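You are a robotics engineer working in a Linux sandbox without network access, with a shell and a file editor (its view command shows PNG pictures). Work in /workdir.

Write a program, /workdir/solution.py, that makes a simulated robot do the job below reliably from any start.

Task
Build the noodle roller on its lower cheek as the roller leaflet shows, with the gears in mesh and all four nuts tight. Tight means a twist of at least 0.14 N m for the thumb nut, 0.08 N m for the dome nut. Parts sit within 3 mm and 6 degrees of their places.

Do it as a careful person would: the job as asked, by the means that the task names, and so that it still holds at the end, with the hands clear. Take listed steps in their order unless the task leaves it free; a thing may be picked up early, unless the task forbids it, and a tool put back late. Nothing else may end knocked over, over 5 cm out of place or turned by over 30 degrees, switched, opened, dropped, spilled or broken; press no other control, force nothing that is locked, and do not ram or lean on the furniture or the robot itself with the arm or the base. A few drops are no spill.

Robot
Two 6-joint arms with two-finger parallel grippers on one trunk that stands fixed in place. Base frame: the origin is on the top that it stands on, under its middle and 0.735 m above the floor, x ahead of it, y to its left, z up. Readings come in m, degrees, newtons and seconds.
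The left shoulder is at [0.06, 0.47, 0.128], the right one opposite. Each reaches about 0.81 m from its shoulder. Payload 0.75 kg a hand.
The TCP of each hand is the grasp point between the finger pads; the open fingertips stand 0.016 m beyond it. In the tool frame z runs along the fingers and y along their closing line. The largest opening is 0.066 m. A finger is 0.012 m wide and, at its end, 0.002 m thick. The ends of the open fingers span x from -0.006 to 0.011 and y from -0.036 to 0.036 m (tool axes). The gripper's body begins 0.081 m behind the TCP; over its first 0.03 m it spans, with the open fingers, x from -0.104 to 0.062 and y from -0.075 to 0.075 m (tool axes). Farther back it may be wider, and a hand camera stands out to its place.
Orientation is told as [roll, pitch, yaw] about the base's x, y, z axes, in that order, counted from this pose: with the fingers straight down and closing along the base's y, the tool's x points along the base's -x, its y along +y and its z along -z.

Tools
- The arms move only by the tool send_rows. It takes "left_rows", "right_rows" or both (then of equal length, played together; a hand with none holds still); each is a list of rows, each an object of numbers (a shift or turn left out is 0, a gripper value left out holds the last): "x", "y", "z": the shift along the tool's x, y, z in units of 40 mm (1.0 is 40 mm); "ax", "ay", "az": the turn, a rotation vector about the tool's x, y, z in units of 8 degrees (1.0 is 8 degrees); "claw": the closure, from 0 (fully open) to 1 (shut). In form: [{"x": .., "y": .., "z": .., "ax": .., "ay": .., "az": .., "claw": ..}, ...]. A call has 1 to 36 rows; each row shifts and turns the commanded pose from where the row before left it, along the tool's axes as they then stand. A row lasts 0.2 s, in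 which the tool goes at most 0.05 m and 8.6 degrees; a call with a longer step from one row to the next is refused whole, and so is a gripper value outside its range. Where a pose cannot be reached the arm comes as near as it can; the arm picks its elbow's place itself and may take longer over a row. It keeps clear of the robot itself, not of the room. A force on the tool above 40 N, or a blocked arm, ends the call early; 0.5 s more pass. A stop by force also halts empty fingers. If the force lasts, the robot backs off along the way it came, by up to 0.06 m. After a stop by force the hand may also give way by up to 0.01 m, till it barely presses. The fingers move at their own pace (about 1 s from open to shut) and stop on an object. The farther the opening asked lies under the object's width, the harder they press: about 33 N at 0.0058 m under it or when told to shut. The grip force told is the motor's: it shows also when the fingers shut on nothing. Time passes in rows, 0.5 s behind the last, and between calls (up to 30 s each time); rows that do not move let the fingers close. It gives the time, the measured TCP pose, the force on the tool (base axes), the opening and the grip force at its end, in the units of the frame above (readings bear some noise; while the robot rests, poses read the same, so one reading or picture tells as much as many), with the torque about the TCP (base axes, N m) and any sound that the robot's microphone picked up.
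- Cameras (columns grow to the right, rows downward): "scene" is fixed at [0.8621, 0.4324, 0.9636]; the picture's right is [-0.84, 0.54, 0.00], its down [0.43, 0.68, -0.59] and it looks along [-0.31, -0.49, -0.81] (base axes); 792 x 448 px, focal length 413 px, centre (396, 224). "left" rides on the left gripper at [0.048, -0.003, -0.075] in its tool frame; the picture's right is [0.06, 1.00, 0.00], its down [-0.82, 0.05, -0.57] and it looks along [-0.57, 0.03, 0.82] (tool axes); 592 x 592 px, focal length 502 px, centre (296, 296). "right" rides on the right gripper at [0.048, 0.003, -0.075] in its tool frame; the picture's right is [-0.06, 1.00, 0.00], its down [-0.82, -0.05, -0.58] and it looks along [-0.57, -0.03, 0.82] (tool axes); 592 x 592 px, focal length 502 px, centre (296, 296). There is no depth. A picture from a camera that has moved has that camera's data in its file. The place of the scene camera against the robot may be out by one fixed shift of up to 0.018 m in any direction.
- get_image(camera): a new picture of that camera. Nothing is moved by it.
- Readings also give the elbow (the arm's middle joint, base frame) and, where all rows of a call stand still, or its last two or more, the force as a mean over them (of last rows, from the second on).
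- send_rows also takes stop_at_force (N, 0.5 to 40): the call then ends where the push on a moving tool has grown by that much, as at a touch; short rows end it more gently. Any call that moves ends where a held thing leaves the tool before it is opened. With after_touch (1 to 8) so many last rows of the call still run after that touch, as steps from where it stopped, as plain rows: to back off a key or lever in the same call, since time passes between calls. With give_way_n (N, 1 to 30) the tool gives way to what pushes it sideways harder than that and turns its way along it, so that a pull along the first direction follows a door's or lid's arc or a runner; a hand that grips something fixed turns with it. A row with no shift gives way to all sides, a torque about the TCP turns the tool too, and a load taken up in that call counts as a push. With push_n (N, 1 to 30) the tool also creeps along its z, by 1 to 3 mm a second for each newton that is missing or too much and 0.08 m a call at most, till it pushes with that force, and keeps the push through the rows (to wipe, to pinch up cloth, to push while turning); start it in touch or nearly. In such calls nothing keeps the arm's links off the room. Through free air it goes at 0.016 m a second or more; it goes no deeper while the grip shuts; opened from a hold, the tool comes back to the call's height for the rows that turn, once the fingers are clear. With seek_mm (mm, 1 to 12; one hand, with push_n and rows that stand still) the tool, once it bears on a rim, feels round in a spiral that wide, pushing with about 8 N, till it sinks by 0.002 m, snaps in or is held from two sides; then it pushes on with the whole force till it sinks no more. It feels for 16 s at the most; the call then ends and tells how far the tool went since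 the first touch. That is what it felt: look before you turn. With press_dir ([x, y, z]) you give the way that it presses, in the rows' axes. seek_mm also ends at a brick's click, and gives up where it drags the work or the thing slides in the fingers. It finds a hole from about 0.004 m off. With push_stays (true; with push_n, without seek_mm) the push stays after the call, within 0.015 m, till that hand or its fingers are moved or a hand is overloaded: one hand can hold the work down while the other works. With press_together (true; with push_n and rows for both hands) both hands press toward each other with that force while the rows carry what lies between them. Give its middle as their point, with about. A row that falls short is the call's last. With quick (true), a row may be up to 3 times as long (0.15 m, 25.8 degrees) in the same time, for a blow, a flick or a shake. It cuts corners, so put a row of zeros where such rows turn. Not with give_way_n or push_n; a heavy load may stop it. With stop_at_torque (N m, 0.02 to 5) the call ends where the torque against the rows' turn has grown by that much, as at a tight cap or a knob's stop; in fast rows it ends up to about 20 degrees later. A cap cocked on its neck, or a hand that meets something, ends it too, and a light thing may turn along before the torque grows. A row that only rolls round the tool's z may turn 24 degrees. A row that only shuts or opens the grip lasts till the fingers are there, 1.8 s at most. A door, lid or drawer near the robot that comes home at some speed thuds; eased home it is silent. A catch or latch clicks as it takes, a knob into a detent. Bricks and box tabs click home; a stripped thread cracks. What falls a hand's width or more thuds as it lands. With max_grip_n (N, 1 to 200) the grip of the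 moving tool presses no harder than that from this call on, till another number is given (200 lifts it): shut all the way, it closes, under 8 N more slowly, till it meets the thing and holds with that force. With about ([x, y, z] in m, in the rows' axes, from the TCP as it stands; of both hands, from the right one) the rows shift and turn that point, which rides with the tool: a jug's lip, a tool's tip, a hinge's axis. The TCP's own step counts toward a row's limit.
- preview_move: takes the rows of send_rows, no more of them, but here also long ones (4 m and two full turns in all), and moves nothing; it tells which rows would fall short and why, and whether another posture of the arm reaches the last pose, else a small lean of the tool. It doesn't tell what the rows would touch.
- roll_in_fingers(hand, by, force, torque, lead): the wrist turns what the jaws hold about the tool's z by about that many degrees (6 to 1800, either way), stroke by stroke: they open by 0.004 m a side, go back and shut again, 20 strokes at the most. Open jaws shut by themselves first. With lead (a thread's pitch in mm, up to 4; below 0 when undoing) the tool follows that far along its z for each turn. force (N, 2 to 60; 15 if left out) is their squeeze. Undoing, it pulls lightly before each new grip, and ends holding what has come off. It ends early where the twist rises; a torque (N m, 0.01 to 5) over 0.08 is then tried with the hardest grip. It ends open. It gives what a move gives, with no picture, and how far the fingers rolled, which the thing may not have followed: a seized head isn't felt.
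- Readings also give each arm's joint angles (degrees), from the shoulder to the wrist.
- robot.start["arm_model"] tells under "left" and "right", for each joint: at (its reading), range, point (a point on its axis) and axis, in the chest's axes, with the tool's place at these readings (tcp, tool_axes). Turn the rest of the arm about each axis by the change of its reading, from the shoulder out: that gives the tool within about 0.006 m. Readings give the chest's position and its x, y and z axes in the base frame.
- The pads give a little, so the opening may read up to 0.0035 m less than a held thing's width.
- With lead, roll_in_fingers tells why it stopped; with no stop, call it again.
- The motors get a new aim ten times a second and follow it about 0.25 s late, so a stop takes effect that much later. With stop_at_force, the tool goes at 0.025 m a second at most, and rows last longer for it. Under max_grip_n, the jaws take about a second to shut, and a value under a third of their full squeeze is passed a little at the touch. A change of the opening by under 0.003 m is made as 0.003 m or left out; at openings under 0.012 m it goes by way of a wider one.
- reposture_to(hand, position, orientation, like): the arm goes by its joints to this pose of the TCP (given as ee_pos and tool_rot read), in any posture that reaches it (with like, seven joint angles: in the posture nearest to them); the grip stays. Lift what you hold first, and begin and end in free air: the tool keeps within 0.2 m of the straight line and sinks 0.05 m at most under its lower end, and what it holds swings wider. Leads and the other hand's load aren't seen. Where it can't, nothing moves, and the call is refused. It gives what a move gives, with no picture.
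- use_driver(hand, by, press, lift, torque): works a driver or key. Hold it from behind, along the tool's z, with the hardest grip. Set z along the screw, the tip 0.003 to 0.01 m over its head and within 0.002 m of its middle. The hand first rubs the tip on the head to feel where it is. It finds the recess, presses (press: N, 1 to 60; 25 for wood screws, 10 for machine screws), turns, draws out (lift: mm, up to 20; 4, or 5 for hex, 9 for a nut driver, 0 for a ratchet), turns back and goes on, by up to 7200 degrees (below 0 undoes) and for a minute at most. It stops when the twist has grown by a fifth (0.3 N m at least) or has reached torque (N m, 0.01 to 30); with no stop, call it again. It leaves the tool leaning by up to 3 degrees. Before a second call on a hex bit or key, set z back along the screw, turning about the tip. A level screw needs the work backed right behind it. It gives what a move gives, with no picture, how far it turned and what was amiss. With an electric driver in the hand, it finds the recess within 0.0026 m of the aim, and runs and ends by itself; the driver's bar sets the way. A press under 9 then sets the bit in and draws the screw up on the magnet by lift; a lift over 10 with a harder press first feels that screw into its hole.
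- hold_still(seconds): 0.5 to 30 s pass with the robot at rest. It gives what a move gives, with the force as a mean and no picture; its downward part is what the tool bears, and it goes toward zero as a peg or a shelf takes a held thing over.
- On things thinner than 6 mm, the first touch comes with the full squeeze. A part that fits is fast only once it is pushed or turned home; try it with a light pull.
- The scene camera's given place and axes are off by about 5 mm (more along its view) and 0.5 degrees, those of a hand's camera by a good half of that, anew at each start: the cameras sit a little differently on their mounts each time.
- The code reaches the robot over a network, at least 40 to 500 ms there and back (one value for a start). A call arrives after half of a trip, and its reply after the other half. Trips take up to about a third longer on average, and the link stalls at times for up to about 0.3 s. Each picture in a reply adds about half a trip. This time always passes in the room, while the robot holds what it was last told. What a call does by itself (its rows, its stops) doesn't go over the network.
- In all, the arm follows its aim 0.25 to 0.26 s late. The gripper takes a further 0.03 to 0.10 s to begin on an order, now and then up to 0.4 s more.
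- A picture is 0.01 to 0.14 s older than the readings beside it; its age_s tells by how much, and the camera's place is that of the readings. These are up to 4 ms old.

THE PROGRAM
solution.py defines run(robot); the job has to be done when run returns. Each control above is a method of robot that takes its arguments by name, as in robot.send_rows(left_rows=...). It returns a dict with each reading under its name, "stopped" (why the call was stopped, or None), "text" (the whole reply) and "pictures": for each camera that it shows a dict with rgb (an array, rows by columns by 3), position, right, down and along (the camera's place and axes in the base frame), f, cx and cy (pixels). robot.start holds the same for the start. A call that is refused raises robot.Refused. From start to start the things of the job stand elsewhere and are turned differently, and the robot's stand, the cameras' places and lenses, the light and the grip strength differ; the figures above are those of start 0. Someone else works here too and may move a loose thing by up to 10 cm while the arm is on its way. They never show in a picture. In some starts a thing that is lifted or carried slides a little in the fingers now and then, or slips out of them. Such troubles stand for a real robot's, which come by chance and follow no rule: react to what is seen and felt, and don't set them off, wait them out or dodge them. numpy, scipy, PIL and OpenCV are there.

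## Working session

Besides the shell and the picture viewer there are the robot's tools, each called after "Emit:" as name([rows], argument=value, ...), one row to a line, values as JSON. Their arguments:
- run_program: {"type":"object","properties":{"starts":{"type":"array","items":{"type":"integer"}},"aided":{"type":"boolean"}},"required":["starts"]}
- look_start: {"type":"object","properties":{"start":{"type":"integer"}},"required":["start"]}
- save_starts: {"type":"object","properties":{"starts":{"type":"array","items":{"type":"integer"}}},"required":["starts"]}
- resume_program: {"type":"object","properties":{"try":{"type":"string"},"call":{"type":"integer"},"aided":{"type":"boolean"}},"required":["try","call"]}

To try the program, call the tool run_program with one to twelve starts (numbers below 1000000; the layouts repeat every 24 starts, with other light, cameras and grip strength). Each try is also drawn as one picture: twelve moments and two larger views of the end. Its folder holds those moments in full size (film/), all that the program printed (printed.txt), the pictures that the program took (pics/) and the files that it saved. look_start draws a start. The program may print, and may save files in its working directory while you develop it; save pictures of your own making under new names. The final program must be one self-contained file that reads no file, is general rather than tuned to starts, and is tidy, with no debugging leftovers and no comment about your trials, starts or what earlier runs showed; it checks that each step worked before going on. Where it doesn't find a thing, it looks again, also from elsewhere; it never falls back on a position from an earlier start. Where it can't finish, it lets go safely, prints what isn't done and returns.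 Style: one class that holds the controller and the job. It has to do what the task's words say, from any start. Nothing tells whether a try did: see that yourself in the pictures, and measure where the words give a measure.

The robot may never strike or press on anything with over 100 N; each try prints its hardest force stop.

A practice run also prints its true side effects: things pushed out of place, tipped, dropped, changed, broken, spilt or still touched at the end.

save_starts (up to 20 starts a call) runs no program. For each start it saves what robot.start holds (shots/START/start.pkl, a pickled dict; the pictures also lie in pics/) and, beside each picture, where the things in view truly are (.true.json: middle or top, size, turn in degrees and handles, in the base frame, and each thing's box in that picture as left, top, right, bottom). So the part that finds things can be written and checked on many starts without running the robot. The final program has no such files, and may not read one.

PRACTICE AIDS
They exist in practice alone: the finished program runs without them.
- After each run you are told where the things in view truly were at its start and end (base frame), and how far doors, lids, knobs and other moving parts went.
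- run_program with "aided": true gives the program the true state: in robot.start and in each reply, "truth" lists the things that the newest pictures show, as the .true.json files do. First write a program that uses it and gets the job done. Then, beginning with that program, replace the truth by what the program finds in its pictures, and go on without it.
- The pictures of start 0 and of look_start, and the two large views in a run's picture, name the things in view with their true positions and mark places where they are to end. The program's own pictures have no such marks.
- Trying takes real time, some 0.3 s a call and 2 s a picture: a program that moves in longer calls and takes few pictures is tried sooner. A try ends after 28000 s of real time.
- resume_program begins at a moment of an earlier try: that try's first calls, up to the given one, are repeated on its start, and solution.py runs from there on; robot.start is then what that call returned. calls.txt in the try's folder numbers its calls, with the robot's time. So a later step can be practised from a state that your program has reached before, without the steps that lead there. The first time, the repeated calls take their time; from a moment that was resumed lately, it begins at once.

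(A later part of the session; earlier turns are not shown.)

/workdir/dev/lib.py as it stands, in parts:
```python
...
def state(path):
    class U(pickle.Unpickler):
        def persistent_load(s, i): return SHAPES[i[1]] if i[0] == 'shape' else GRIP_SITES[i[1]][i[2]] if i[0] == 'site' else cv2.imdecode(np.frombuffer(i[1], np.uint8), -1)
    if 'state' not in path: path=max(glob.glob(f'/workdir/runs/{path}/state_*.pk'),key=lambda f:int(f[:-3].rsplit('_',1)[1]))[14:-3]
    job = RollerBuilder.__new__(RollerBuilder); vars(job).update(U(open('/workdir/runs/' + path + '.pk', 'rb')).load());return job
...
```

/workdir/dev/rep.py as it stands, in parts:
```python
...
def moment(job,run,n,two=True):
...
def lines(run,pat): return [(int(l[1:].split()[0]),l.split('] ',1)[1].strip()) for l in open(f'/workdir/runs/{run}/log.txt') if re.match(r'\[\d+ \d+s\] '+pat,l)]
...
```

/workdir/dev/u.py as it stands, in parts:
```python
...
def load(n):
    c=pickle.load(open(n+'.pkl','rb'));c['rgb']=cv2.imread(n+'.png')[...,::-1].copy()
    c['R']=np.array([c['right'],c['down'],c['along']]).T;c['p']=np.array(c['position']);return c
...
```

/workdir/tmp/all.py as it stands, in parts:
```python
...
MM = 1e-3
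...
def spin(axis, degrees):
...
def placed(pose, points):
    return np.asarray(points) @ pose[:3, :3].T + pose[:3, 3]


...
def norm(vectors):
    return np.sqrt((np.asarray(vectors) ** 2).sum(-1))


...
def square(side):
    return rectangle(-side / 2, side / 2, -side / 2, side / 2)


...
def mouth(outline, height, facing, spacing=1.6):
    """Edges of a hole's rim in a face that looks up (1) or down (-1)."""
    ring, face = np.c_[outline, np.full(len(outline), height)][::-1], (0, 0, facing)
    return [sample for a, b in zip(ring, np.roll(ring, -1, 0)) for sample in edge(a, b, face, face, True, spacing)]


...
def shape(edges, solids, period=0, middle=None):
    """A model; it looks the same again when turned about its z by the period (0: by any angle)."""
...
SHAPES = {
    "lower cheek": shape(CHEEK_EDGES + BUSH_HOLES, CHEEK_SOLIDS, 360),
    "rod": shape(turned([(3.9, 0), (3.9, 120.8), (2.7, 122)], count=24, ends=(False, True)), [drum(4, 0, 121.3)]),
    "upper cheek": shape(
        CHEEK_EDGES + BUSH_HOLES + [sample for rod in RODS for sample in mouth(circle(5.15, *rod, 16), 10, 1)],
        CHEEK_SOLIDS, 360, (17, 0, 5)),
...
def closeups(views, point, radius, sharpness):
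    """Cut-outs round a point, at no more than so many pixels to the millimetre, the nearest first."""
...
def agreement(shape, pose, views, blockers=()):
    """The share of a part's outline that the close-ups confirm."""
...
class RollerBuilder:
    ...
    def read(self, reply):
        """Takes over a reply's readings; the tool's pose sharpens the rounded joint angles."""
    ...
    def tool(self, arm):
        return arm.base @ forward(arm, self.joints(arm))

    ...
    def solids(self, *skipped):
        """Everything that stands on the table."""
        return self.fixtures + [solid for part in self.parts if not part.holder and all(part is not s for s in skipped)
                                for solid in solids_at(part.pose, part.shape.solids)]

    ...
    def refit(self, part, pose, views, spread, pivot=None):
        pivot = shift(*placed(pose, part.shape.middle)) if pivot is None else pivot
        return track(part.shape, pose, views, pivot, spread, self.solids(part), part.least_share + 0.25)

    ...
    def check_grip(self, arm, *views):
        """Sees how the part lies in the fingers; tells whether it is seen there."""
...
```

```bash
cd /workdir && sed -n 284,306p src/c_vision.py; cat dev/lib.py dev/rep.py dev/ed.py; cat tmp/yaw.py; ls runs | tail -14; ls runs/024_start58 | head -30
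```

```text
def varied(views, point, count):
    """So many views of a point that are near to it and differ in their direction."""
    chosen = []

    def worth(view):
        ray = view.pose[:3, 3] - point
        novelty = min([norm(unit(ray) - unit(other.pose[:3, 3] - point)) for other in chosen], default=1)
        return np.sqrt(novelty) / norm(ray)

    while len(chosen) < min(count, len(views)):
        chosen.append(max(views, key=worth))
    return chosen


def fit_bodies(bodies, freedoms, views, reaches, blockers):
    """The motions that bring bodies (shape, pose, numbers of its motions) onto the edges in the close-ups."""
    def measure(motions, reach):
        for view in views:
            poses = [moved(pose, motions, movers + view.movers) for _, pose, movers in bodies]
            solids = [solid for body, pose in zip(bodies, poses) for solid in solids_at(pose, body[0].solids)]
            for (shape, _, movers), pose in zip(bodies, poses):
import glob,pickle,json,sys,time,os
_t=''.join(open(_f).read() for _f in sorted(glob.glob('/workdir/src/*.py')));open('/workdir/tmp/all.py','w').write(_t);exec(compile(_t,'/workdir/tmp/all.py','exec'))
np.set_printoptions(linewidth=200,suppress=True,precision=2)
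def dots(im,px,col=(255,0,0),sc=1,o=(0,0),r=10):
    for u in px: cv2.circle(im,tuple((((u-o+.5)*sc-.5)*16).astype(int).tolist()),r,col,-1,16,4)
def mont(ims,cols,out='/workdir/tmp/a.jpg'):
    H=max(i.shape[0] for i in ims);W=max(i.shape[1] for i in ims);g=np.zeros((-(-len(ims)//cols)*H,cols*W,3),np.uint8)
    for k,i in enumerate(ims): g[k//cols*H:k//cols*H+i.shape[0],k%cols*W:k%cols*W+i.shape[1]]=i
    cv2.imwrite(out,g)
def label(im,t,y=12): cv2.putText(im,t,(2,y),0,.4,(0,0,0),3);cv2.putText(im,t,(2,y),0,.4,(0,255,255),1);return im
def truth(s):
    th=json.load(open(f'/workdir/shots/{s%24}/pics/000_scene.true.json'))['things'];T={t['name']:t for t in th}
    uc=np.array(T['upper cheek']['centre']);d=uc-T['short roller']['centre'];B=spin('z',heading(d)-heading(np.array([-3.5,555])));o=uc-placed(B,[.061,.2645,0])
    return shift(o[0],o[1])@B,th
def loadview(n):
    n=n.rsplit('.',1)[0] if n.endswith(('.pk','.jpg')) else n
    v=Record(**pickle.load(open(n+'.pk','rb')));v.rgb=cv2.imread(n+'.jpg')[...,::-1].copy();v.free=cv2.imdecode(v.free,0);v.name=n;v.movers=[];v.blockers=getattr(v,"blockers",[]);return v
def calls(run):
    f=open(run+'/calls.pk','rb');L=[]
    while True:
        try: L.append(pickle.load(f))
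        except Exception: return L
def bgr(v): return v.rgb[...,::-1].copy()
def overlay(v,items,im=None,col=(255,0,0),sc=1,o=(0,0),r=9):
    im=bgr(v) if im is None else im
    for e,p in items: dots(im,outline_in(v,SHAPES[e].edges if isinstance(e,str) else e,p).pixels,col,sc,o,r)
    return im
def LOG(*a,quiet=None):
    if a: print(*a)
def DIFF(pivot, a, b): return untwist(inverse(pivot) @ a @ inverse(b) @ pivot) * np.repeat([57.3, 1e3], 3)
def offline(run,relocate=True,upto=None):
    L=calls(run);st=dict(L[0][2]);s=int(run.rsplit('start',1)[1])
    V=[loadview(f) for f in sorted(glob.glob(run+'/v/*.pk'))[:upto]]
    st['pictures']={h:dict(right=[1,0,0],down=[0,1,0],along=[0,0,1],position=[0,0,0]) for h in HANDS}
    job=RollerBuilder(Record(start=st));job.base=V[0].base;job.fixtures+=V[0].fixtures;job.truth=st.get('truth');job.leaflet=V[0].fixtures[0]
    for k,p in KIT_PLACES: job.add(k,shift(*np.array(p)*MM))
    for v in V:
        a=job.arms[v.arm.hand];v.saved=v.arm
        for k in('offsets','base','mount','first_mount'):
            if hasattr(v.arm,k): setattr(a,k,getattr(v.arm,k))
        v.arm=a
    job.views=V
    for v in V: v.pose=v.arm.base@forward(v.arm,v.told+v.arm.offsets)@v.arm.mount
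    if relocate:
        if '/009_' in run or '/010_' in run:
            S=pickle.load(open(f'/workdir/shots/{s}/start.pkl','rb'));j0=RollerBuilder(Record(start=S))
            for h,a in job.arms.items():
                ms=np.array([locate_mount(v,j0.arms[h].mount) for v in V[:28] if v.arm is a]);a.first_mount=np.median(ms,0);a.mdev=norm(ms[:,:3,3]-a.first_mount[:3,3])*1e3
            for v in V: job.sight(v,1.5)
            for a in job.arms.values(): job.calibrate(a)
        for v in V: job.sight(v,.5)
        for a in job.arms.values(): job.calibrate(a);a.misfit=norm(job.misfit[:-12].reshape(-1,6))
    return job

def cached(run):
    f=run+'/cache.pk'
    if not os.path.exists(f):
        job=offline(run);pickle.dump(({h:{k:getattr(a,k) for k in('offsets','base','mount','first_mount')} for h,a in job.arms.items()},[v.pose for v in job.views]),open(f,'wb'));return job
    job=offline(run,False);A,P=pickle.load(open(f,'rb'))
    for h in A: vars(job.arms[h]).update(A[h])
    for v,p in zip(job.views,P): v.pose=p
    return job
def trueK(job,th=None):
    T=[t for t in job.truth if t['name'] in('upper cheek','short roller','long roller')];P=np.array([t['centre'][:2] for t in T])
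    Q=np.array([{'u':(61,265),'s':(60,-290),'l':(60,-210)}[t['name'][0]] for t in T])*MM
    p,q=(P-P.mean(0))@[1,1j],(Q-Q.mean(0))@[1,1j]
    return shift(*Q.mean(0))@spin('z',np.angle((q*p.conj()).sum(),deg=True))@shift(*-P.mean(0))
def crop(v,p,r,size=220,items=(),gamma=1):
    c=project(v,p);R=r*v.focal/norm(p-v.pose[:3,3]);sc=size/2/R;o=c-R
    im=cv2.warpAffine(bgr(v),np.array([[sc,0,(.5-o[0])*sc-.5],[0,sc,(.5-o[1])*sc-.5]]),(size,size),flags=cv2.INTER_CUBIC)
    im=(255*(im/255)**gamma).astype(np.uint8)
    return overlay(v,items,im,(0,0,255),sc,o,6)
def leads(r):
    "per call: (hand, told before, told after, cmd, previous row cmd)"
    L=calls(r);job=offline(r,False,1);X=[]
    for name,k,o in L[1:]:
        if name=='get_image': continue
        b={h:a.told for h,a in job.arms.items()};job.read(o)
        for h,a in job.arms.items():
            if name=='reposture_to' and k['hand']==h: a.aim=frame(Rotation.from_euler('xyz',k['orientation'],degrees=True).as_matrix()*(-1,1,-1),k['position']);a.ok=1
            for w in k.get(h+'_rows',[]): p=a.aim;a.aim=a.aim@twist(np.r_[np.radians([8*w.get(n,0) for n in('ax','ay','az')]),[.04*w.get(n,0) for n in 'xyz']])
            if 'x' in k.get(h+'_rows',[{}])[0] and hasattr(a,'ok'): X.append(Record(h=h,q0=b[h],q=a.told,c=backward(a,a.aim),c0=backward(a,p),n=len(k[h+'_rows']),g=jacobian(a,a.told,(0,0,-.1))[5],a=a))
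    return X
def state(path):
    class U(pickle.Unpickler):
        def persistent_load(s, i): return SHAPES[i[1]] if i[0] == 'shape' else GRIP_SITES[i[1]][i[2]] if i[0] == 'site' else cv2.imdecode(np.frombuffer(i[1], np.uint8), -1)
    if 'state' not in path: path=max(glob.glob(f'/workdir/runs/{path}/state_*.pk'),key=lambda f:int(f[:-3].rsplit('_',1)[1]))[14:-3]
    job = RollerBuilder.__new__(RollerBuilder); vars(job).update(U(open('/workdir/runs/' + path + '.pk', 'rb')).load());return job
def layout(s):
    D=pickle.load(open(f'/workdir/lay/{s}.pk','rb'));job=RollerBuilder(Record(start=pickle.load(open(f'/workdir/shots/{s}/start.pkl','rb'))))
    for h,a in job.arms.items(): vars(a).update(D['arms'][h]);a.told=PARKED.copy()
    for k,p in D['parts']: job.add(k,p)
    job.leaflet,job.base=D['leaflet'],D['base'];job.fixtures.append(job.leaflet)
    for a in job.arms.values(): a.posts=[job.viewpoint(a,ASSEMBLY_MIDDLE,-SIDE[a.hand]*w,62,d) for w,d in POSTS]
    return job
def aims(run,n):
    "commanded poses (base frame) of each row of call n"
    L=calls('/workdir/runs/'+run);A={}
    for i,(name,k,o) in enumerate(L[:n+1]):
        if name=='reposture_to': A[k['hand']]=frame(Rotation.from_euler('xyz',k['orientation'],degrees=True).as_matrix()*(-1,1,-1),k['position'])
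        for h in A:
            out=[]
            for w in k.get(h+'_rows',[]): A[h]=A[h]@twist(np.r_[np.radians([8*w.get(c,0) for c in('ax','ay','az')]),[.04*w.get(c,0) for c in 'xyz']]);out.append(A[h])
            if i==n and out: return np.array(out)
def surveyed(run):
    "first checkpoint with its survey views"
    f=min(glob.glob(f'/workdir/runs/{run}/state_*.pk'),key=lambda f:int(f[:-3].rsplit('_',1)[1]));job=state(f[14:-3]);n=int(f[:-3].rsplit('_',1)[1])
    job.views=[loadview(f) for f in sorted(glob.glob(f'/workdir/runs/{run}/v/*.pk')) if int(f[-7:-3])<=n]
    for v in job.views: a=v.arm=job.arms[v.arm.hand];v.pose=a.base@forward(a,v.told+a.offsets)@a.mount
    return job
def at(run,n):
    "job from the last checkpoint before call n, with the arms at call n"
    S=sorted(int(f[:-3].rsplit('_',1)[1]) for f in glob.glob(f'/workdir/runs/{run}/state_*'));job=state(f'{run}/state_{max(s for s in S if s<=n)}')
    job.L=calls('/workdir/runs/'+run);job.read(next(c[2] for c in job.L[n::-1] if c[0]!='get_image'));return job
# helpers to replay logged inspections
exec(open('/workdir/dev/lib.py').read())
import re
def moment(job,run,n,two=True):
    "job with the parts as they were when picture n was taken; returns views"
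    V=[loadview(f'/workdir/runs/{run}/v/{k:04d}') for k in ((n-1,n) if two else (n,))];job.parts=[]
    for v in V:
        a=job.arms[v.arm.hand];a.told,a.width=v.told,v.arm.width;v.arm=a;a.held=None
    arm=V[0].arm
    for d in V[0].parts:
        p=Record(**d);p.shape=SHAPES[p.kind];p.holder=arm if d['held'] else None;job.parts.append(p)
        if p.holder:
            arm.held=p;p.pose=job.tool(arm)@p.grip
        if 'grip' in d: p.site=min(GRIP_SITES[p.kind],key=lambda s:norm(placed(p.grip,s.centre)-FINGERTIP))
    c=job.parts[0];job.assembly=c.pose@inverse(c.home)
    return arm,V
def lines(run,pat): return [(int(l[1:].split()[0]),l.split('] ',1)[1].strip()) for l in open(f'/workdir/runs/{run}/log.txt') if re.match(r'\[\d+ \d+s\] '+pat,l)]
def in_work(job,arm,kind):
    C=[p for p in job.parts if p.kind==kind and hasattr(p,'grip')];T=job.tool(arm)
    p=min([p for p in C if p.home is None] or C,key=lambda p:norm((p.pose-T)[:3,3]))
    p.seat=min((s for s in SEATS if s.kind==kind),key=lambda s:norm((s.pose-p.pose)[:3,3]*(1,1,.3)))
    p.mate=min(job.fitted(p.seat.mate), key=lambda mate: norm((mate.home - p.seat.pose)[:3, 3]));return p
def sub(f,a,b,n=1):
    f='/workdir/src/'+F[f];t=open(f).read();assert t.count(a)>=1,(f,a);open(f,'w').write(t.replace(a,b) if n==0 else t.replace(a,b,n))
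def cut(f,a,b,new):
    f='/workdir/src/'+F[f];t=open(f).read();i=t.index(a);j=t.index(b,i) if b else len(t);open(f,'w').write(t[:i]+new+t[j:])
import os
F={n[0]:n for n in os.listdir('/workdir/src') if n.endswith('.py')}
exec(open('/workdir/dev/lib.py').read())
import re
def hist(run):
    out=[]
    for f in sorted(glob.glob(f'/workdir/runs/{run}/v/*.pk'))[28:]:
        P=pickle.load(open(f,'rb'))['parts'];r={p['kind']:p for p in P}
        out.append((int(f[-7:-3]),*[None if r[k]['home'] is None else round(float(wrapped(yaw_of(r[k]['home']),90))) for k in('short roller','long roller')]))
    return out
for run in sys.argv[1:]:
    H=hist(run);C=[(int(m[0]),m[1]) for m in re.findall(r'\[(\d+) \d+s\] CHECK (.*)',open(f'/workdir/runs/{run}/log.txt').read())]
    s=[]
    for (n,k),(m,_) in zip(C,C[1:]):
        h=[x for x in H if n<x[0]<=m]
        if h and h[-1][2] is not None and k!='screw': s.append('%s %d/%d'%(k[:2],h[-1][1],h[-1][2]))
    print(run[4:],' '.join(s))
023_start41
023_start42
024_start43
024_start44
024_start45
024_start46
024_start47
024_start48
024_start50
024_start52
024_start54
024_start56
024_start58
024_start61
calls.pk
calls.txt
film
film.png
log.txt
printed.txt
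solution.py
state_1143.pk
state_1171.pk
state_118.pk
state_1344.pk
state_149.pk
state_173.pk
state_198.pk
state_226.pk
state_256.pk
state_284.pk
state_323.pk
state_352.pk
state_380.pk
state_423.pk
state_512.pk
state_538.pk
state_609.pk
state_634.pk
state_706.pk
state_739.pk
state_893.pk
state_91.pk
v
```

```bash
cd /workdir && grep -n -E 'CHECK (gear|crank|dome)' runs/024_start58/log.txt; sed -n '/^\[739 /,/^\[900 /p' runs/024_start58/log.txt | cut -c1-170 | head -90
```

```text
318:[706 1230s] CHECK gear
327:[739 1281s] CHECK gear
421:[893 1584s] CHECK crank
500:[1143 2113s] CHECK dome nut
[739 1281s] see [ 0.03  0.01  0.   -0.08  0.    0.07] 0.84 A [-0.12 -0.12  0.27  1.45  0.58  0.31] O [ 0.51 -0.04 -0.02] M [-0.1  -0.17]
[739 1281s] seated gear [ 0.3   0.16 -0.19] yaw -0.1
[739 1281s] CHECK gear
[744 1297s] pick gear left L-48 c8  [ 2.43 -0.13 -0.01] 0.59
[752 1308s] grip gear [ 0.41 -2.09 -0.1   0.91  0.09  0.31] 0.82 0.0323
[757 1317s] grip gear [ 0.16  0.01  0.14  0.12  0.01 -0.04] 0.82 0.0323
[757 1317s] see [-0.    0.05 -0.07  0.01 -0.02 -0.01] 0.81 A [-0.14  0.05  0.12  1.3   0.97 -0.06] O [ 0.06  0.35 -0.29] M [0.03 0.07]
[760 1320s] grip gear [-0.04 -0.05  0.13 -0.1   0.04  0.05] 0.82 0.0323
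[760 1320s] see [-0.03  0.06 -0.06  0.09 -0.02 -0.05] 0.83 A [-0.06 -0.07  0.15  1.74  1.13 -0.09] O [ 0.54  0.56 -0.39] M [0.1 0.1]
[764 1326s]  low 8 0 0.0 [ 0.4  -0.16 30.45]
[765 1327s]  low 8 0 0.0 [ 0.43 -0.58 24.6 ]
[766 1328s]  low 8 0 0.0 [ 0.42 -2.05 24.43]
[767 1331s]  low 2 2 1.3 [ 0.26 -1.05 24.56]
[768 1334s]  low 2 4 1.3 [ 0.42 -1.79 24.41]
[769 1338s]  low 2 8 1.3 [ 0.25 -1.56 24.23]
[770 1341s]  low 2 16 1.3 [-0.03 -0.52 22.84]
[771 1342s]  low 8 0 0.0 [ 0.5  -1.56 23.24]
[772 1346s]  low 2 2 1.3 [ 0.21 -1.61 22.96]
[773 1349s]  low 2 4 1.3 [ 0.55 -1.27 22.83]
[774 1352s]  low 2 8 1.3 [ 0.51 -1.33 22.77]
[779 1356s] see [ 0.01 -0.02 -0.02  0.3  -0.   -0.14] 0.82 A [-0.04 -0.    0.11  1.71  1.07 -0.2 ] O [ 0.53  0.51 -0.5 ] M [-0.06  0.04]
[779 1356s] seated gear [ 0.36 -0.75 24.52] yaw 2.4
[783 1364s]  low 8 0 0.0 [ 0.97 -2.79 24.52]
[784 1368s]  low 2 2 1.3 [ 0.24 -1.28 24.18]
[785 1371s]  low 2 4 1.3 [ 0.19 -1.35 23.54]
[786 1374s]  low 2 8 1.3 [-0.51 -1.38 23.5 ]
[787 1378s]  low 2 16 1.3 [-1.26  0.13 22.32]
[792 1381s] see [ 0.05  0.04 -0.05  0.22  0.01 -0.15] 0.82 A [-0.05 -0.03  0.17  1.61  1.1  -0.4 ] O [ 0.42  0.57 -0.8 ] M [-0.41  0.21]
[792 1381s] seated gear [ 0.04 -0.12 24.6 ] yaw 3.4
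[797 1389s]  low 8 0 0.0 [ 0.29 -1.73 22.99]
[798 1392s]  low 2 2 1.3 [ 0.1  -0.77 22.79]
[799 1396s]  low 2 4 1.3 [-0.13 -1.21 22.71]
[800 1399s]  low 2 8 1.3 [ 0.91 -1.18 22.59]
[801 1402s]  low 2 16 1.3 [ 0.09 -0.82 21.63]
[806 1406s] see [ 0.04  0.01 -0.04  0.28 -0.   -0.16] 0.82 A [-0.01 -0.04  0.11  1.46  0.96 -0.12] O [ 0.26  0.48 -0.52] M [-0.26  0.11]
[806 1406s] seated gear [ 0.11 -0.56 24.61] yaw -0.0
[806 1406s] TROUBLE the gear does not go home
[816 1432s] on mate gear [ 0.04 -0.92 24.75] 0.78
[816 1432s] seated gear [ 0.04 -0.92 24.75] yaw -0.3
[823 1454s] pick gear right L-14 c1  [-0.28  0.15 -0.01] 0.81
[829 1461s] grip gear [ 0.17  0.1  -0.09 -0.41  0.01  0.01] 0.79 0.0323
[833 1464s] grip gear [-0.1  -0.11 -0.08  0.29 -0.03 -0.3 ] 0.80 0.0323
[833 1464s] see [ 0.07  0.16  0.11 -0.4   0.06  0.42] 0.81 A [ 0.11 -0.16  0.4   1.22  0.67  0.06] O [-0.53  0.41  0.55] M [0.11 0.17]
[838 1473s]  low 8 0 0.0 [-0.51 -0.24 29.09]
[839 1475s]  low 8 0 0.0 [ 0.62  1.24 24.51]
[840 1478s]  low 2 2 1.3 [ 0.15  0.16 24.29]
[841 1481s]  low 2 4 1.3 [ 0.35  0.67 24.29]
[842 1484s]  low 2 8 1.3 [ 0.23  0.12 24.25]
[843 1488s]  low 2 16 1.3 [-0.13 -0.27 21.76]
[844 1489s]  low 8 0 0.0 [ 0.48  1.06 21.8 ]
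[845 1492s]  low 2 2 1.3 [ 0.29  0.34 21.8 ]
[846 1495s]  low 2 4 1.3 [ 0.65  0.57 21.77]
[847 1498s]  low 2 8 1.3 [ 0.34  0.62 21.71]
[848 1502s]  low 2 16 1.3 [ 0.19 -0.54 18.55]
[850 1502s] grip gear [-0.22 -0.91  0.33  0.18 -0.05  5.57] 0.80 0.0323
[850 1502s] see [ 0.05  0.04  0.07  0.08  0.02 -0.1 ] 0.83 A [ 0.08 -0.08  0.53  1.31  1.09 -0.58] O [-0.73  0.69  0.01] M [ 0.33 -0.4 ]
[850 1502s] mesh 13.115914457530025 3.1375415713581414
[852 1507s]  low 8 0 0.0 [ 0.35  1.11 24.8 ]
[853 1510s]  low 2 2 1.3 [ 0.74  0.64 24.78]
[854 1513s]  low 2 4 1.3 [ 0.67  0.89 24.69]
[856 1513s] grip gear [-0.03 -0.06 -0.09 -0.02 -0.02  0.06] 0.80 0.0323
[856 1513s] see [ 0.1   0.13  0.08 -0.1   0.03  0.09] 0.83 A [ 0.08 -0.07  0.45  1.2   1.05 -0.33] O [-0.83  0.65  0.24] M [1.04 0.55]
[856 1513s] mesh 14.971390611394682 2.982202459873848
[858 1517s]  low 8 0 0.0 [-0.25  0.47 24.69]
[859 1521s]  low 2 2 1.3 [-0.28  0.49 24.64]
[860 1524s]  low 2 4 1.3 [ 0.06  0.2  24.7 ]
[862 1524s] grip gear [-0.11 -0.14 -0.09  0.2  -0.04 -0.17] 0.79 0.0323
[862 1524s] see [ 0.14  0.2   0.13 -0.17  0.03  0.16] 0.81 A [ 0.1  -0.09  0.45  1.2   1.1  -0.22] O [-0.79  0.7   0.32] M [1.   0.65]
[862 1524s] mesh 15.08026562515832 7.644301691981972
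[864 1528s]  low 8 0 0.0 [-0.15  0.28 24.37]
[865 1531s]  low 2 2 1.3 [-0.33  0.57 24.36]
[866 1535s]  low 2 4 1.3 [-0.08  0.09 24.32]
[868 1535s] grip gear [-0.07 -0.06 -0.06  0.04 -0.02 -0.01] 0.78 0.0323
[868 1535s] see [ 0.11  0.06  0.08 -0.03  0.02  0.02] 0.82 A [ 0.08  0.    0.42  0.93  1.08 -0.31] O [-1.11  0.64  0.19] M [1.   0.58]
[868 1535s] mesh 19.130958306524906 -1.9088409689265216
[870 1539s]  low 8 0 0.0 [ 0.16  0.53 24.46]
[871 1542s]  low 2 2 1.3 [-0.4   0.7  24.56]
[872 1546s]  low 2 4 1.3 [ 0.01  0.43 24.55]
[874 1546s] grip gear [-0.12 -0.07 -0.1   0.07 -0.03 -0.06] 0.77 0.0323
[874 1546s] see [ 0.04  0.15  0.06 -0.09  0.03  0.08] 0.82 A [ 0.09 -0.09  0.5   1.1   1.21 -0.31] O [-0.97  0.76  0.28] M [0.82 0.93]
[874 1546s] mesh 10.649742035396113 16.720644423524803
[876 1551s]  low 8 0 0.0 [ 0.29  0.4  23.83]
[877 1554s]  low 2 2 1.3 [-0.02  0.06 23.98]
[878 1558s]  low 2 4 1.3 [ 0.61  0.21 23.91]
[880 1558s] grip gear [-0.02 -0.09 -0.04  0.12 -0.03 -0.11] 0.80 0.0323
[880 1558s] see [ 0.09  0.09  0.07 -0.12  0.03  0.11] 0.82 A [ 0.08 -0.    0.39  1.31  1.25 -0.2 ] O [-0.75  0.69  0.27] M [0.96 0.89]
[880 1558s] mesh 23.09292011368037 -11.628477998691096
[882 1563s]  low 8 0 0.0 [ 0.17  0.49 23.85]
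[883 1566s]  low 2 2 1.3 [ 0.2   0.21 23.92]
[884 1569s]  low 2 4 1.3 [ 0.15  0.15 23.72]
```

```bash
cd /workdir && cat dev/zp.py dev/zoom.py; ls runs/024_start58/v | sed -n '1,400p' | grep jpg | sed 's/.jpg//' | tr '\n' ' ' | cut -c1-1500; python3 - <<'E'
import json
for s in (10,0,3):
    th=json.load(open(f'/workdir/shots/{s}/pics/000_scene.true.json'))['things']
    print([(t['name'],t.get('turn')) for t in th if 'roller' in t['name'] or 'cheek' in t['name']], list(th[0]))
E
```

```text
# zp.py RUN x,y,z(mm) radius(mm) cols n... : raw crops round a point (RUN:n switches the run)
exec(open('/workdir/dev/lib.py').read())
run=sys.argv[1];p=np.array(list(map(float,sys.argv[2].split(','))))*MM;r=float(sys.argv[3])*MM
S=int(os.environ.get('S',240));ims=[]
for n in sys.argv[5:]:
    if ':' in n: run,n=n.split(':')
    ims.append(label(crop(loadview(f'/workdir/runs/{run}/v/{int(n):04d}'),p,r,S,gamma=.8),n))
mont(ims,int(sys.argv[4]))
# zoom.py RUN kind radius_mm cols n n ... : crops round the part in work (n = RUN:n allowed, suffix r = raw)
exec(open('/workdir/dev/lib.py').read())
run,kind,r=sys.argv[1],sys.argv[2],float(sys.argv[3])*MM;ims=[]
for n in sys.argv[5:]:
    if '=' in n: kind,r=n.split('=');r=float(r)*MM;continue
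    if ':' in n: run,n=n.split(':')
    v=loadview(f'/workdir/runs/{run}/v/{int(n.rstrip("r")):04d}');a=v.arm;T=a.base@forward(a,v.told+a.offsets)
    def pose(p):
        if p['held'] and norm((T@p['grip']-p['pose'])[:3,3])<(.1 if a.width>.06 else 9): return T@p['grip']
        return p['pose']
    P=[(p['kind'],pose(p)) for p in v.parts];S=[s for k,p in P for s in solids_at(p,SHAPES[k].solids)]
    W=[pose(p) for p in v.parts if p['kind']==kind and 'grip' in p and p['home'] is None] or [p for k,p in P if k==kind]
    w=min(W,key=lambda p:norm((p-T)[:3,3]));c=placed(w,SHAPES[kind].middle)
    size=int(os.environ.get('S',300));R=r*v.focal/norm(c-v.pose[:3,3]);im=crop(v,c,r,size,gamma=.7)
    if not n.endswith('r'):
        for k,p in P: dots(im,outline_in(v,SHAPES[k].edges,p,S).pixels,(0,255,0),size/2/R,project(v,c)-R,10)
    ims.append(label(im,n))
mont(ims,int(sys.argv[4]))
0008 0011 0014 0017 0020 0023 0026 0029 0032 0035 0038 0041 0044 0047 0051 0054 0057 0060 0063 0066 0069 0072 0075 0078 0081 0084 0087 0090 0096 0104 0107 0108 0117 0118 0122 0134 0137 0138 0148 0149 0153 0159 0162 0163 0172 0173 0177 0183 0186 0187 0197 0198 0202 0207 0210 0211 0225 0226 0231 0236 0240 0241 0255 0256 0262 0267 0270 0271 0283 0284 0290 0296 0299 0300 0309 0310 0322 0323 0329 0337 0340 0341 0351 0352 0356 0362 0365 0366 0379 0380 0385 0389 0392 0395 0400 0409 0412 0413 0422 0423 0426 0427 0438 0439 0443 0444 0458 0459 0472 0473 0477 0478 0485 0486 0511 0512 0516 0525 0529 0530 0537 0538 0543 0544 0568 0569 0582 0583 0596 0597 0608 0609 0613 0618 0622 0623 0633 0634 0639 0640 0648 0649 0657 0658 0673 0674 0692 0693 0705 0706 0712 0721 0725 0726 0738 0739 0744 0752 0756 0757 0759 0760 0778 0779 0791 0792 0805 0806 0810 0813 0816 0823 0829 0832 0833 0849 0850 0855 0856 0861 0862 0867 0868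 0873 0874 0879 0880 0892 0893 0899 0905 0908 0909 0922 0923 0927 0930 0933 0936 0939 
[('upper cheek', None), ('short roller', None), ('long roller', None)] ['name', 'centre', 'size', 'yaw', 'tilt', 'foot_top_z', 'box']
[('upper cheek', None), ('short roller', None), ('long roller', None)] ['name', 'centre', 'size', 'yaw', 'tilt', 'foot_top_z', 'box']
[('upper cheek', None), ('short roller', None), ('long roller', None)] ['name', 'centre', 'size', 'yaw', 'tilt', 'foot_top_z', 'box']
```

```bash
cd /workdir && S=300 python3 dev/zp.py 024_start58 1,15,160 22 4 725 726 738 739 756 757 778 779 810 813 816 829; python3 - <<'E'
import json,glob
for s in range(24):
    th=json.load(open(f'/workdir/shots/{s}/pics/000_scene.true.json'))['things']
    print(s,[(t['name'][:5],t.get('yaw')) for t in th if 'roller' in t['name'] or 'cheek' in t['name']])
E
```

```text
0 [('upper', 88.0), ('short', 88.0), ('long ', 88.0)]
1 [('upper', 89.0), ('short', 89.0), ('long ', 89.0)]
2 [('upper', 92.0), ('short', 92.0), ('long ', 92.0)]
3 [('upper', 91.0), ('short', 91.0), ('long ', 91.0)]
4 [('upper', 86.0), ('short', 86.0), ('long ', 86.0)]
5 [('upper', 91.0), ('short', 91.0), ('long ', 91.0)]
6 [('upper', 95.0), ('short', 95.0), ('long ', 95.0)]
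7 [('upper', 94.0), ('short', 94.0), ('long ', 94.0)]
8 [('upper', 90.0), ('short', 90.0), ('long ', 90.0)]
9 [('upper', 90.0), ('short', 90.0), ('long ', 90.0)]
10 [('upper', 88.0), ('short', 88.0), ('long ', 88.0)]
11 [('upper', 91.0), ('short', 91.0), ('long ', 91.0)]
12 [('upper', 95.0), ('short', 95.0), ('long ', 95.0)]
13 [('upper', 87.0), ('short', 87.0), ('long ', 87.0)]
14 [('upper', 97.0), ('short', 97.0), ('long ', 97.0)]
15 [('upper', 92.0), ('short', 92.0), ('long ', 92.0)]
16 [('upper', 92.0), ('short', 92.0), ('long ', 92.0)]
17 [('upper', 91.0), ('short', 91.0), ('long ', 91.0)]
18 [('upper', 90.0), ('short', 90.0), ('long ', 90.0)]
19 [('upper', 88.0), ('short', 88.0), ('long ', 88.0)]
20 [('upper', 88.0), ('short', 88.0), ('long ', 88.0)]
21 [('upper', 86.0), ('short', 86.0), ('long ', 86.0)]
22 [('upper', 87.0), ('short', 87.0), ('long ', 87.0)]
23 [('upper', 83.0), ('short', 83.0), ('long ', 83.0)]
```

View /workdir/tmp/a.jpg

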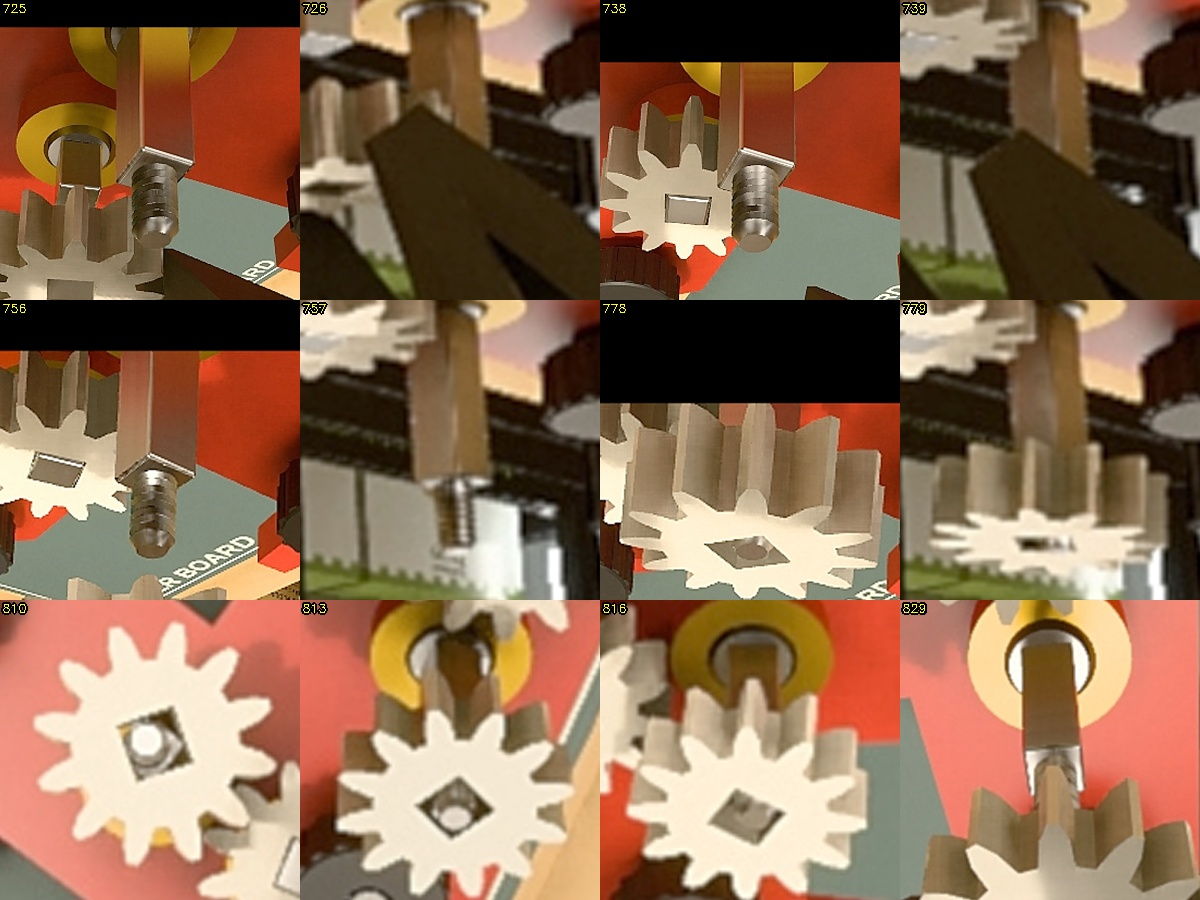

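```bash
cd /workdir && S=400 python3 dev/zoom.py 024_start58 gear 24 3 756 778 810 816 829 832
```

```text
(no output)
```

View /workdir/tmp/a.jpg

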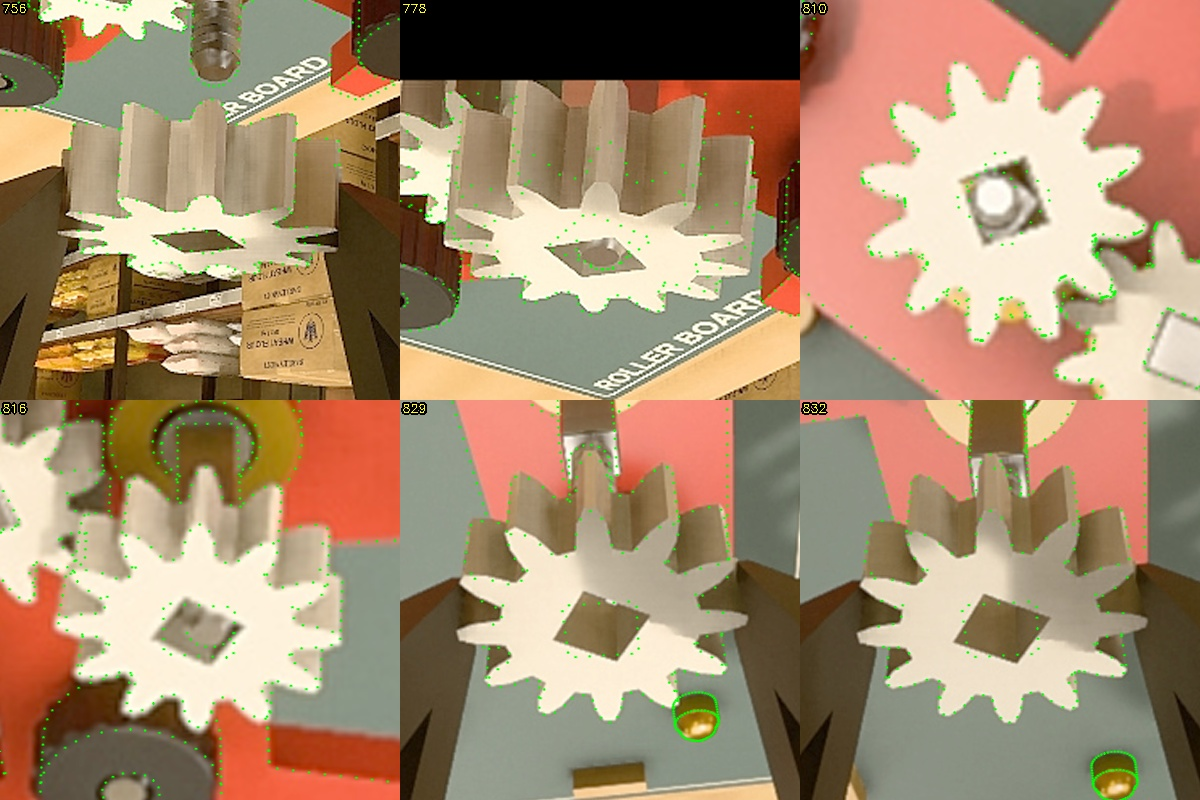

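```bash
cd /workdir && cat > tmp/hole.py <<'E'
exec(open('/workdir/dev/rep.py').read())
HOLE=shape(mouth(square(8.35), 10, 1, .8)+mouth(square(8.35), 0, -1, .8), SHAPES['gear'].solids, 90)
for run in sys.argv[1:]:
    out=[]
    for n,l in lines(run,'(pick|grip) gear'):
        f=f'/workdir/runs/{run}/v/{n:04d}'
        two=os.path.exists(f'/workdir/runs/{run}/v/{n-1:04d}.pk')
        job=state(run);arm,V=moment(job,run,n,two)
        if l.startswith('pick'):
            T=job.tool(arm);p=min([p for p in job.parts if p.kind=='gear' and p.home is None],key=lambda p:norm((p.pose-T)[:3,3]))
            pose,sh=job.refit(p,p.pose,V,[.01,.01,3,2,2,.1])
        else:
            p=arm.held;job.check_grip(arm,*V);pose=p.pose
        C=closeups(V,placed(pose,p.shape.middle),p.shape.radius+5*MM,4)
        s=[agreement(HOLE,pose@spin('z',t),C,job.solids(p)) for t in (0,30,60)]
        out.append(l[0]+'%d/%d'%(100*s[0],100*max(s[1:])))
    print(run,' '.join(out),flush=True)
E
export OMP_NUM_THREADS=1; (python3 tmp/hole.py 024_start{43,44,47,48,50} > tmp/o1 2>&1 &  python3 tmp/hole.py 024_start{52,54,56,58,61} 023_start{31,33,35,36} > tmp/o2 2>&1; wait); cat tmp/o1 tmp/o2 | cut -c1-300 | head -40
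```

```text
grip gear [ 0.17 -0.21  0.19  0.22  0.04  0.58] 0.91 0.0322
grip gear [ 0.08  0.22  0.11 -0.49 -0.01  0.18] 0.89 0.0322
grip gear [-0.27  0.96 -0.18  1.4   0.04  0.19] 0.91 0.0322
grip gear [-0.09 -0.08 -0.06 -0.11 -0.    0.05] 0.87 0.0322
grip gear [ 0.04  0.75  0.05 -0.03  0.01  0.03] 0.88 0.0322
024_start43 p82/26 g83/33 g87/44 p82/28 g83/35 g81/40 g69/31
grip gear [-0.27 -0.41 -0.01  1.99 -0.01  1.74] 0.90 0.0324
grip gear [-0.23 -0.08 -0.22  0.21 -0.05 -0.2 ] 0.86 0.0324
grip gear [-0.11  0.04 -0.17  0.22 -0.   -0.18] 0.82 0.0324
grip gear [ 0.29 -0.41  0.01  0.35 -0.03  1.51] 0.92 0.0324
grip gear [-0.41 -0.04  0.48 -0.05 -0.02 -3.65] 0.80 0.0324
grip gear [-0.05  0.   -0.06 -0.12 -0.02  0.04] 0.78 0.0324
grip gear [-0.04 -0.06  0.04 -0.33 -0.01  0.08] 0.76 0.0324
024_start44 p85/22 g83/28 g85/38 g83/39 p81/31 g82/54 g77/49 g75/48 g55/34
grip gear [ -1.23   3.29  17.83 -12.48  -0.07   0.33] 0.79 0.0322
grip gear [  1.28  -3.2  -15.01   9.48   0.     1.4 ] 0.68 0.0322
grip gear [-0.01  2.51 -1.68 -1.68 -0.25 -0.81] 0.62 0.0322
grip gear [ -0.42  -7.84 -11.14 -10.72  -0.04  -1.38] 0.82 0.0322
grip gear [ 0.52 -0.37  0.2   0.5  -0.03  0.49] 0.53 0.0322
grip gear [ 0.07 -0.25 -0.34 -0.39 -0.05  0.13] 0.81 0.0322
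grip gear [ 0.29  0.39 -0.05 -0.01  0.03  0.17] 0.83 0.0322
grip gear [ 0.1   0.1  -0.06  0.01  0.04  0.07] 0.83 0.0322
grip gear [ 0.05 -3.65  0.03  0.16  0.04  0.49] 0.81 0.0322
grip gear [-0.06 -3.97  0.15  0.19  0.02  0.42] 0.85 0.0322
024_start47 p80/68 g83/85 g71/57 g46/39 p47/46 g84/85 g69/71 p71/45 p64/25 g71/21 g84/33 g67/39 g54/29 g65/36
grip gear [-0.13 -0.09 -0.13 -1.04 -0.03 -0.57] 0.91 0.0323
grip gear [-0.06  0.05 -0.17 -0.22 -0.03  0.01] 0.90 0.0323
grip gear [-0.29  0.18  0.05  0.52  0.01  0.42] 0.88 0.0323
grip gear [-0.01  0.02 -0.17 -0.14 -0.04  0.02] 0.85 0.0323
grip gear [-0.03  0.06  0.09 -0.47 -0.01  0.09] 0.85 0.0323
024_start48 p79/30 g83/42 g86/53 p84/36 g83/58 g83/64 g71/52
grip gear [-0.49 -0.23  0.14 -0.71 -0.06  0.45] 0.89 0.0325
grip gear [-0.11  0.01 -0.05 -0.15 -0.    0.11] 0.82 0.0325
grip gear [ 0.06  0.07  0.03 -0.16 -0.    0.12] 0.81 0.0325
grip gear [ 0.15 -0.2  -0.09  0.18  0.08 -0.05] 0.92 0.0325
grip gear [-0.15 -0.43  0.21  0.31 -0.04 -2.4 ] 0.89 0.0325
grip gear [-0.1   0.09 -0.11 -0.22 -0.02  0.1 ] 0.84 0.0325
024_start50 p81/21 g83/25 g84/29 g84/25 p86/23 g85/31 g84/43 g51/36
grip gear [-0.03  0.25 -0.04  0.    0.07  0.25] 0.88 0.0322
grip gear [-0.03 -0.07 -0.09  0.48 -0.   -0.28] 0.87 0.0322
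```

```bash
cd /workdir && grep -h '^02' tmp/o1 tmp/o2 | cut -c1-300; grep -n -E 'gear|TROUBLE|!!' runs/024_start47/log.txt | cut -c1-170 | head -50
```

```text
024_start43 p82/26 g83/33 g87/44 p82/28 g83/35 g81/40 g69/31
024_start44 p85/22 g83/28 g85/38 g83/39 p81/31 g82/54 g77/49 g75/48 g55/34
024_start47 p80/68 g83/85 g71/57 g46/39 p47/46 g84/85 g69/71 p71/45 p64/25 g71/21 g84/33 g67/39 g54/29 g65/36
024_start48 p79/30 g83/42 g86/53 p84/36 g83/58 g83/64 g71/52
024_start50 p81/21 g83/25 g84/29 g84/25 p86/23 g85/31 g84/43 g51/36
024_start52 p80/26 g82/31 g82/42 g81/42 p17/14 p82/45 g72/63 g43/43 g76/60
024_start54 p78/21 g77/18 g85/32 p84/19 g84/16 g81/30 g62/34
024_start56 p82/41 g80/64 g80/68 p16/15 p84/19 g85/23 g85/36 p85/21 g85/27 g84/32 g41/15
024_start58 p72/24 g82/27 g78/44 p33/55 g46/79 g48/83 g46/77 p17/85 g11/81 g32/85 g30/84 g30/83 g33/83 g31/82 g34/84 g28/83
024_start61 p83/22 g77/24 g82/32 p78/24 g84/23 g85/38 g57/40
023_start31 p81/25 g82/37 g81/43 p40/26 p84/20 g83/23 g83/35 g86/38 g76/36
023_start33 p85/20 g86/27 g86/40 g85/38 p4/4 p74/23 g85/31 g76/33 g78/33 g59/39
023_start35 p78/21 g81/25 g85/35 p44/23 p83/23 g80/24 g85/33 g65/38 g50/31 g56/34 g45/31
023_start36 p82/25 g83/34 g85/43 p84/25 g84/30 g85/46 g64/40
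1:[91 124s] detect gear 0.75 [250. -36.  21.]
2:[91 124s] detect gear 0.8 [258.  212.   16.2]
303:[640 1210s] CHECK gear
304:[646 1225s] pick gear left L-66 c21  [ 1.3  -0.11  0.02] 0.76
305:[654 1237s] grip gear [-1.18  3.28 16.74 -9.09 -0.57  0.14] 0.80 0.0322
306:[659 1246s] grip gear [  1.36  -3.11 -14.98   9.55   0.02   1.41] 0.69 0.0322
308:[662 1250s] grip gear [ 0.05  2.49 -1.73 -1.7  -0.28 -0.79] 0.62 0.0322
313:[671 1260s] seated gear [ 0.15 -0.08 -0.29] yaw -3.8
314:[671 1260s] CHECK gear
315:[677 1276s] pick gear right L-77 c29 stage [-1.63  5.89  0.  ] 0.57
316:[684 1287s] grip gear [ -0.45  -7.84 -10.72 -11.22   0.13  -1.47] 0.83 0.0322
317:[686 1292s] grip gear [  0.84   1.14 -14.99  12.01   0.18   0.81] 0.68 0.0322
318:[700 1309s] confirm gear [-5.34 14.25 -0.51 -3.81 -2.57 -4.28] 0.83
319:[705 1322s] pick gear right L-48 c14  [ 0.16  0.37 -0.04] 0.85
320:[710 1328s] TROUBLE the fingers missed the gear
321:[721 1344s] confirm gear [ 5.91 -9.75 10.19 -1.86 -5.71 -0.62] 0.80
322:[726 1353s] pick gear right L42 c8  [-0.03 -0.57  0.05] 0.81
323:[731 1358s] grip gear [ 0.07 -0.28 -0.33 -0.39 -0.05  0.11] 0.82 0.0322
324:[735 1364s] grip gear [ 0.29  0.37 -0.04 -0.01  0.03  0.17] 0.83 0.0322
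329:[747 1376s] grip gear [ 0.12  0.1  -0.06  0.01  0.03  0.07] 0.84 0.0322
336:[754 1388s] grip gear [ 0.03 -3.57  0.03  0.17  0.03  0.47] 0.82 0.0322
342:[760 1399s] grip gear [-0.08 -4.09  0.16  0.2   0.02  0.44] 0.85 0.0322
348:[768 1408s] seated gear [-0.08  0.26 -0.18] yaw 2.8
388:[864 1562s] TROUBLE the dome nut does not enter
```

```bash
cd /workdir && for s in 45 46 48 56; do echo == $s; grep -E 'TROUBLE|DONE|Error|ASSEMBLY|crank off|!!' runs/024_start$s/log.txt | cut -c1-200 | head -14; done; echo; grep -B14 -A3 Traceback runs/024_start45/log.txt | cut -c1-180 | head -24
```

```text
== 45
[418 710s] TROUBLE the left arm cannot go there
[767 1467s] TROUBLE the gear is not where it was
== 46
[198 362s] TROUBLE the long roller has shifted too far in the fingers
[364 660s]   !! send_rows ['stopped in row 6 (left hand): the held thing left the tool; the commanded pose is now the measured one']
[364 660s] TROUBLE the left arm reported: stopped in row 6 (left hand): the held thing left the tool; the commanded pose is now the measured one
[461 811s] TROUBLE no upper cheek is found within reach
[547 950s] TROUBLE no upper cheek is found within reach
[633 1090s] TROUBLE no upper cheek is found within reach
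[719 1231s] TROUBLE no upper cheek is found within reach
[806 1369s] TROUBLE no upper cheek is found within reach
== 48
[605 1209s]   !! send_rows ['stopped in row 8 (right hand): the held thing left the tool; the commanded pose is now the measured one']
[994 2024s]   !! send_rows ['the left forearm leant on something, up to 13 N', 'stopped in row 27 (left hand): the arm was blocked (forearm on something outside); the commanded pose is now the measure
[994 2024s] TROUBLE the left arm reported: stopped in row 27 (left hand): the arm was blocked (forearm on something outside); the commanded pose is now the measured one
[1023 2088s] TROUBLE the fingers missed the crank
[1043 2142s]   !! send_rows ['the left forearm leant on something, up to 21 N', 'stopped in row 24 (left hand): the arm was blocked (forearm on something outside); the commanded pose is now the measur
[1043 2142s] TROUBLE the left arm reported: stopped in row 24 (left hand): the arm was blocked (forearm on something outside); the commanded pose is now the measured one
    if _time.time() - _T0 > CAP * 60 and not s.__dict__.get('capped'): s.capped = 1; raise TimeoutError('cap')
TimeoutError: cap
== 56
[905 1654s] TROUBLE the gear is not where it was
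[1065 1914s] TROUBLE the fingers missed the dome nut
[1180 2080s] TROUBLE no dome nut is found within reach
[1266 2201s] TROUBLE no dome nut is found within reach
[1352 2318s] TROUBLE no dome nut is found within reach
[1438 2428s] TROUBLE no dome nut is found within reach
[1524 2546s] TROUBLE no dome nut is found within reach

[748 1433s]  roll T145 w27.0 7.3 [ 0.26 -1.09 -1.81]
[749 1437s]  roll T157 w27.3 6.2 [ 1.01 -1.2  -0.73]
[752 1440s] see [ 0.15 -0.27  0.    0.11 -0.   -0.09] 0.55 A [ 0.04 -0.34 -0.45  0.73 -0.04 -0.32] O [-0.54  0.72  0.6 ] M [0. 0.]
[752 1440s] height [ 0.49 -0.21 -0.  ] was 0.0
[755 1447s] stroke -24 24 bite 10.0 q3 52 rise -0.5
[757 1449s]  twist 471 - 90 w25.5 [ 0.09 -0.02 -0.07]
[758 1451s]  twist 537 - 90 w25.8 [-0.21 -0.43  0.11]
[759 1452s]  twist 476 - 90 w25.8 [-0.16 -0.24 -0.03]
[763 1455s] see [ 0.37 -0.09  0.   -0.13  0.03  0.24] 0.54 A [-0.1  -0.35 -0.21  0.46 -0.26 -0.46] O [-0.72  0.46  0.37] M [-0. -0.]
[763 1455s] height [ 0.51 -0.29 -0.18] was 0.0
[763 1455s] CHECK gear
[767 1467s] pick gear right L-35 c5  [-20.66 -14.55  -0.  ] 0.17
[767 1467s] TROUBLE the gear is not where it was
[778 1496s] confirm gear [ -5.56  30.01 -13.36  27.49  -3.61  -9.15] 0.29
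[778 1496s] Traceback (most recent call last):
  File "solution.py", line 2404, in run
    CHECK(job, st.kind); job.fill(st)
                         ~~~~~~~~^^^^
```

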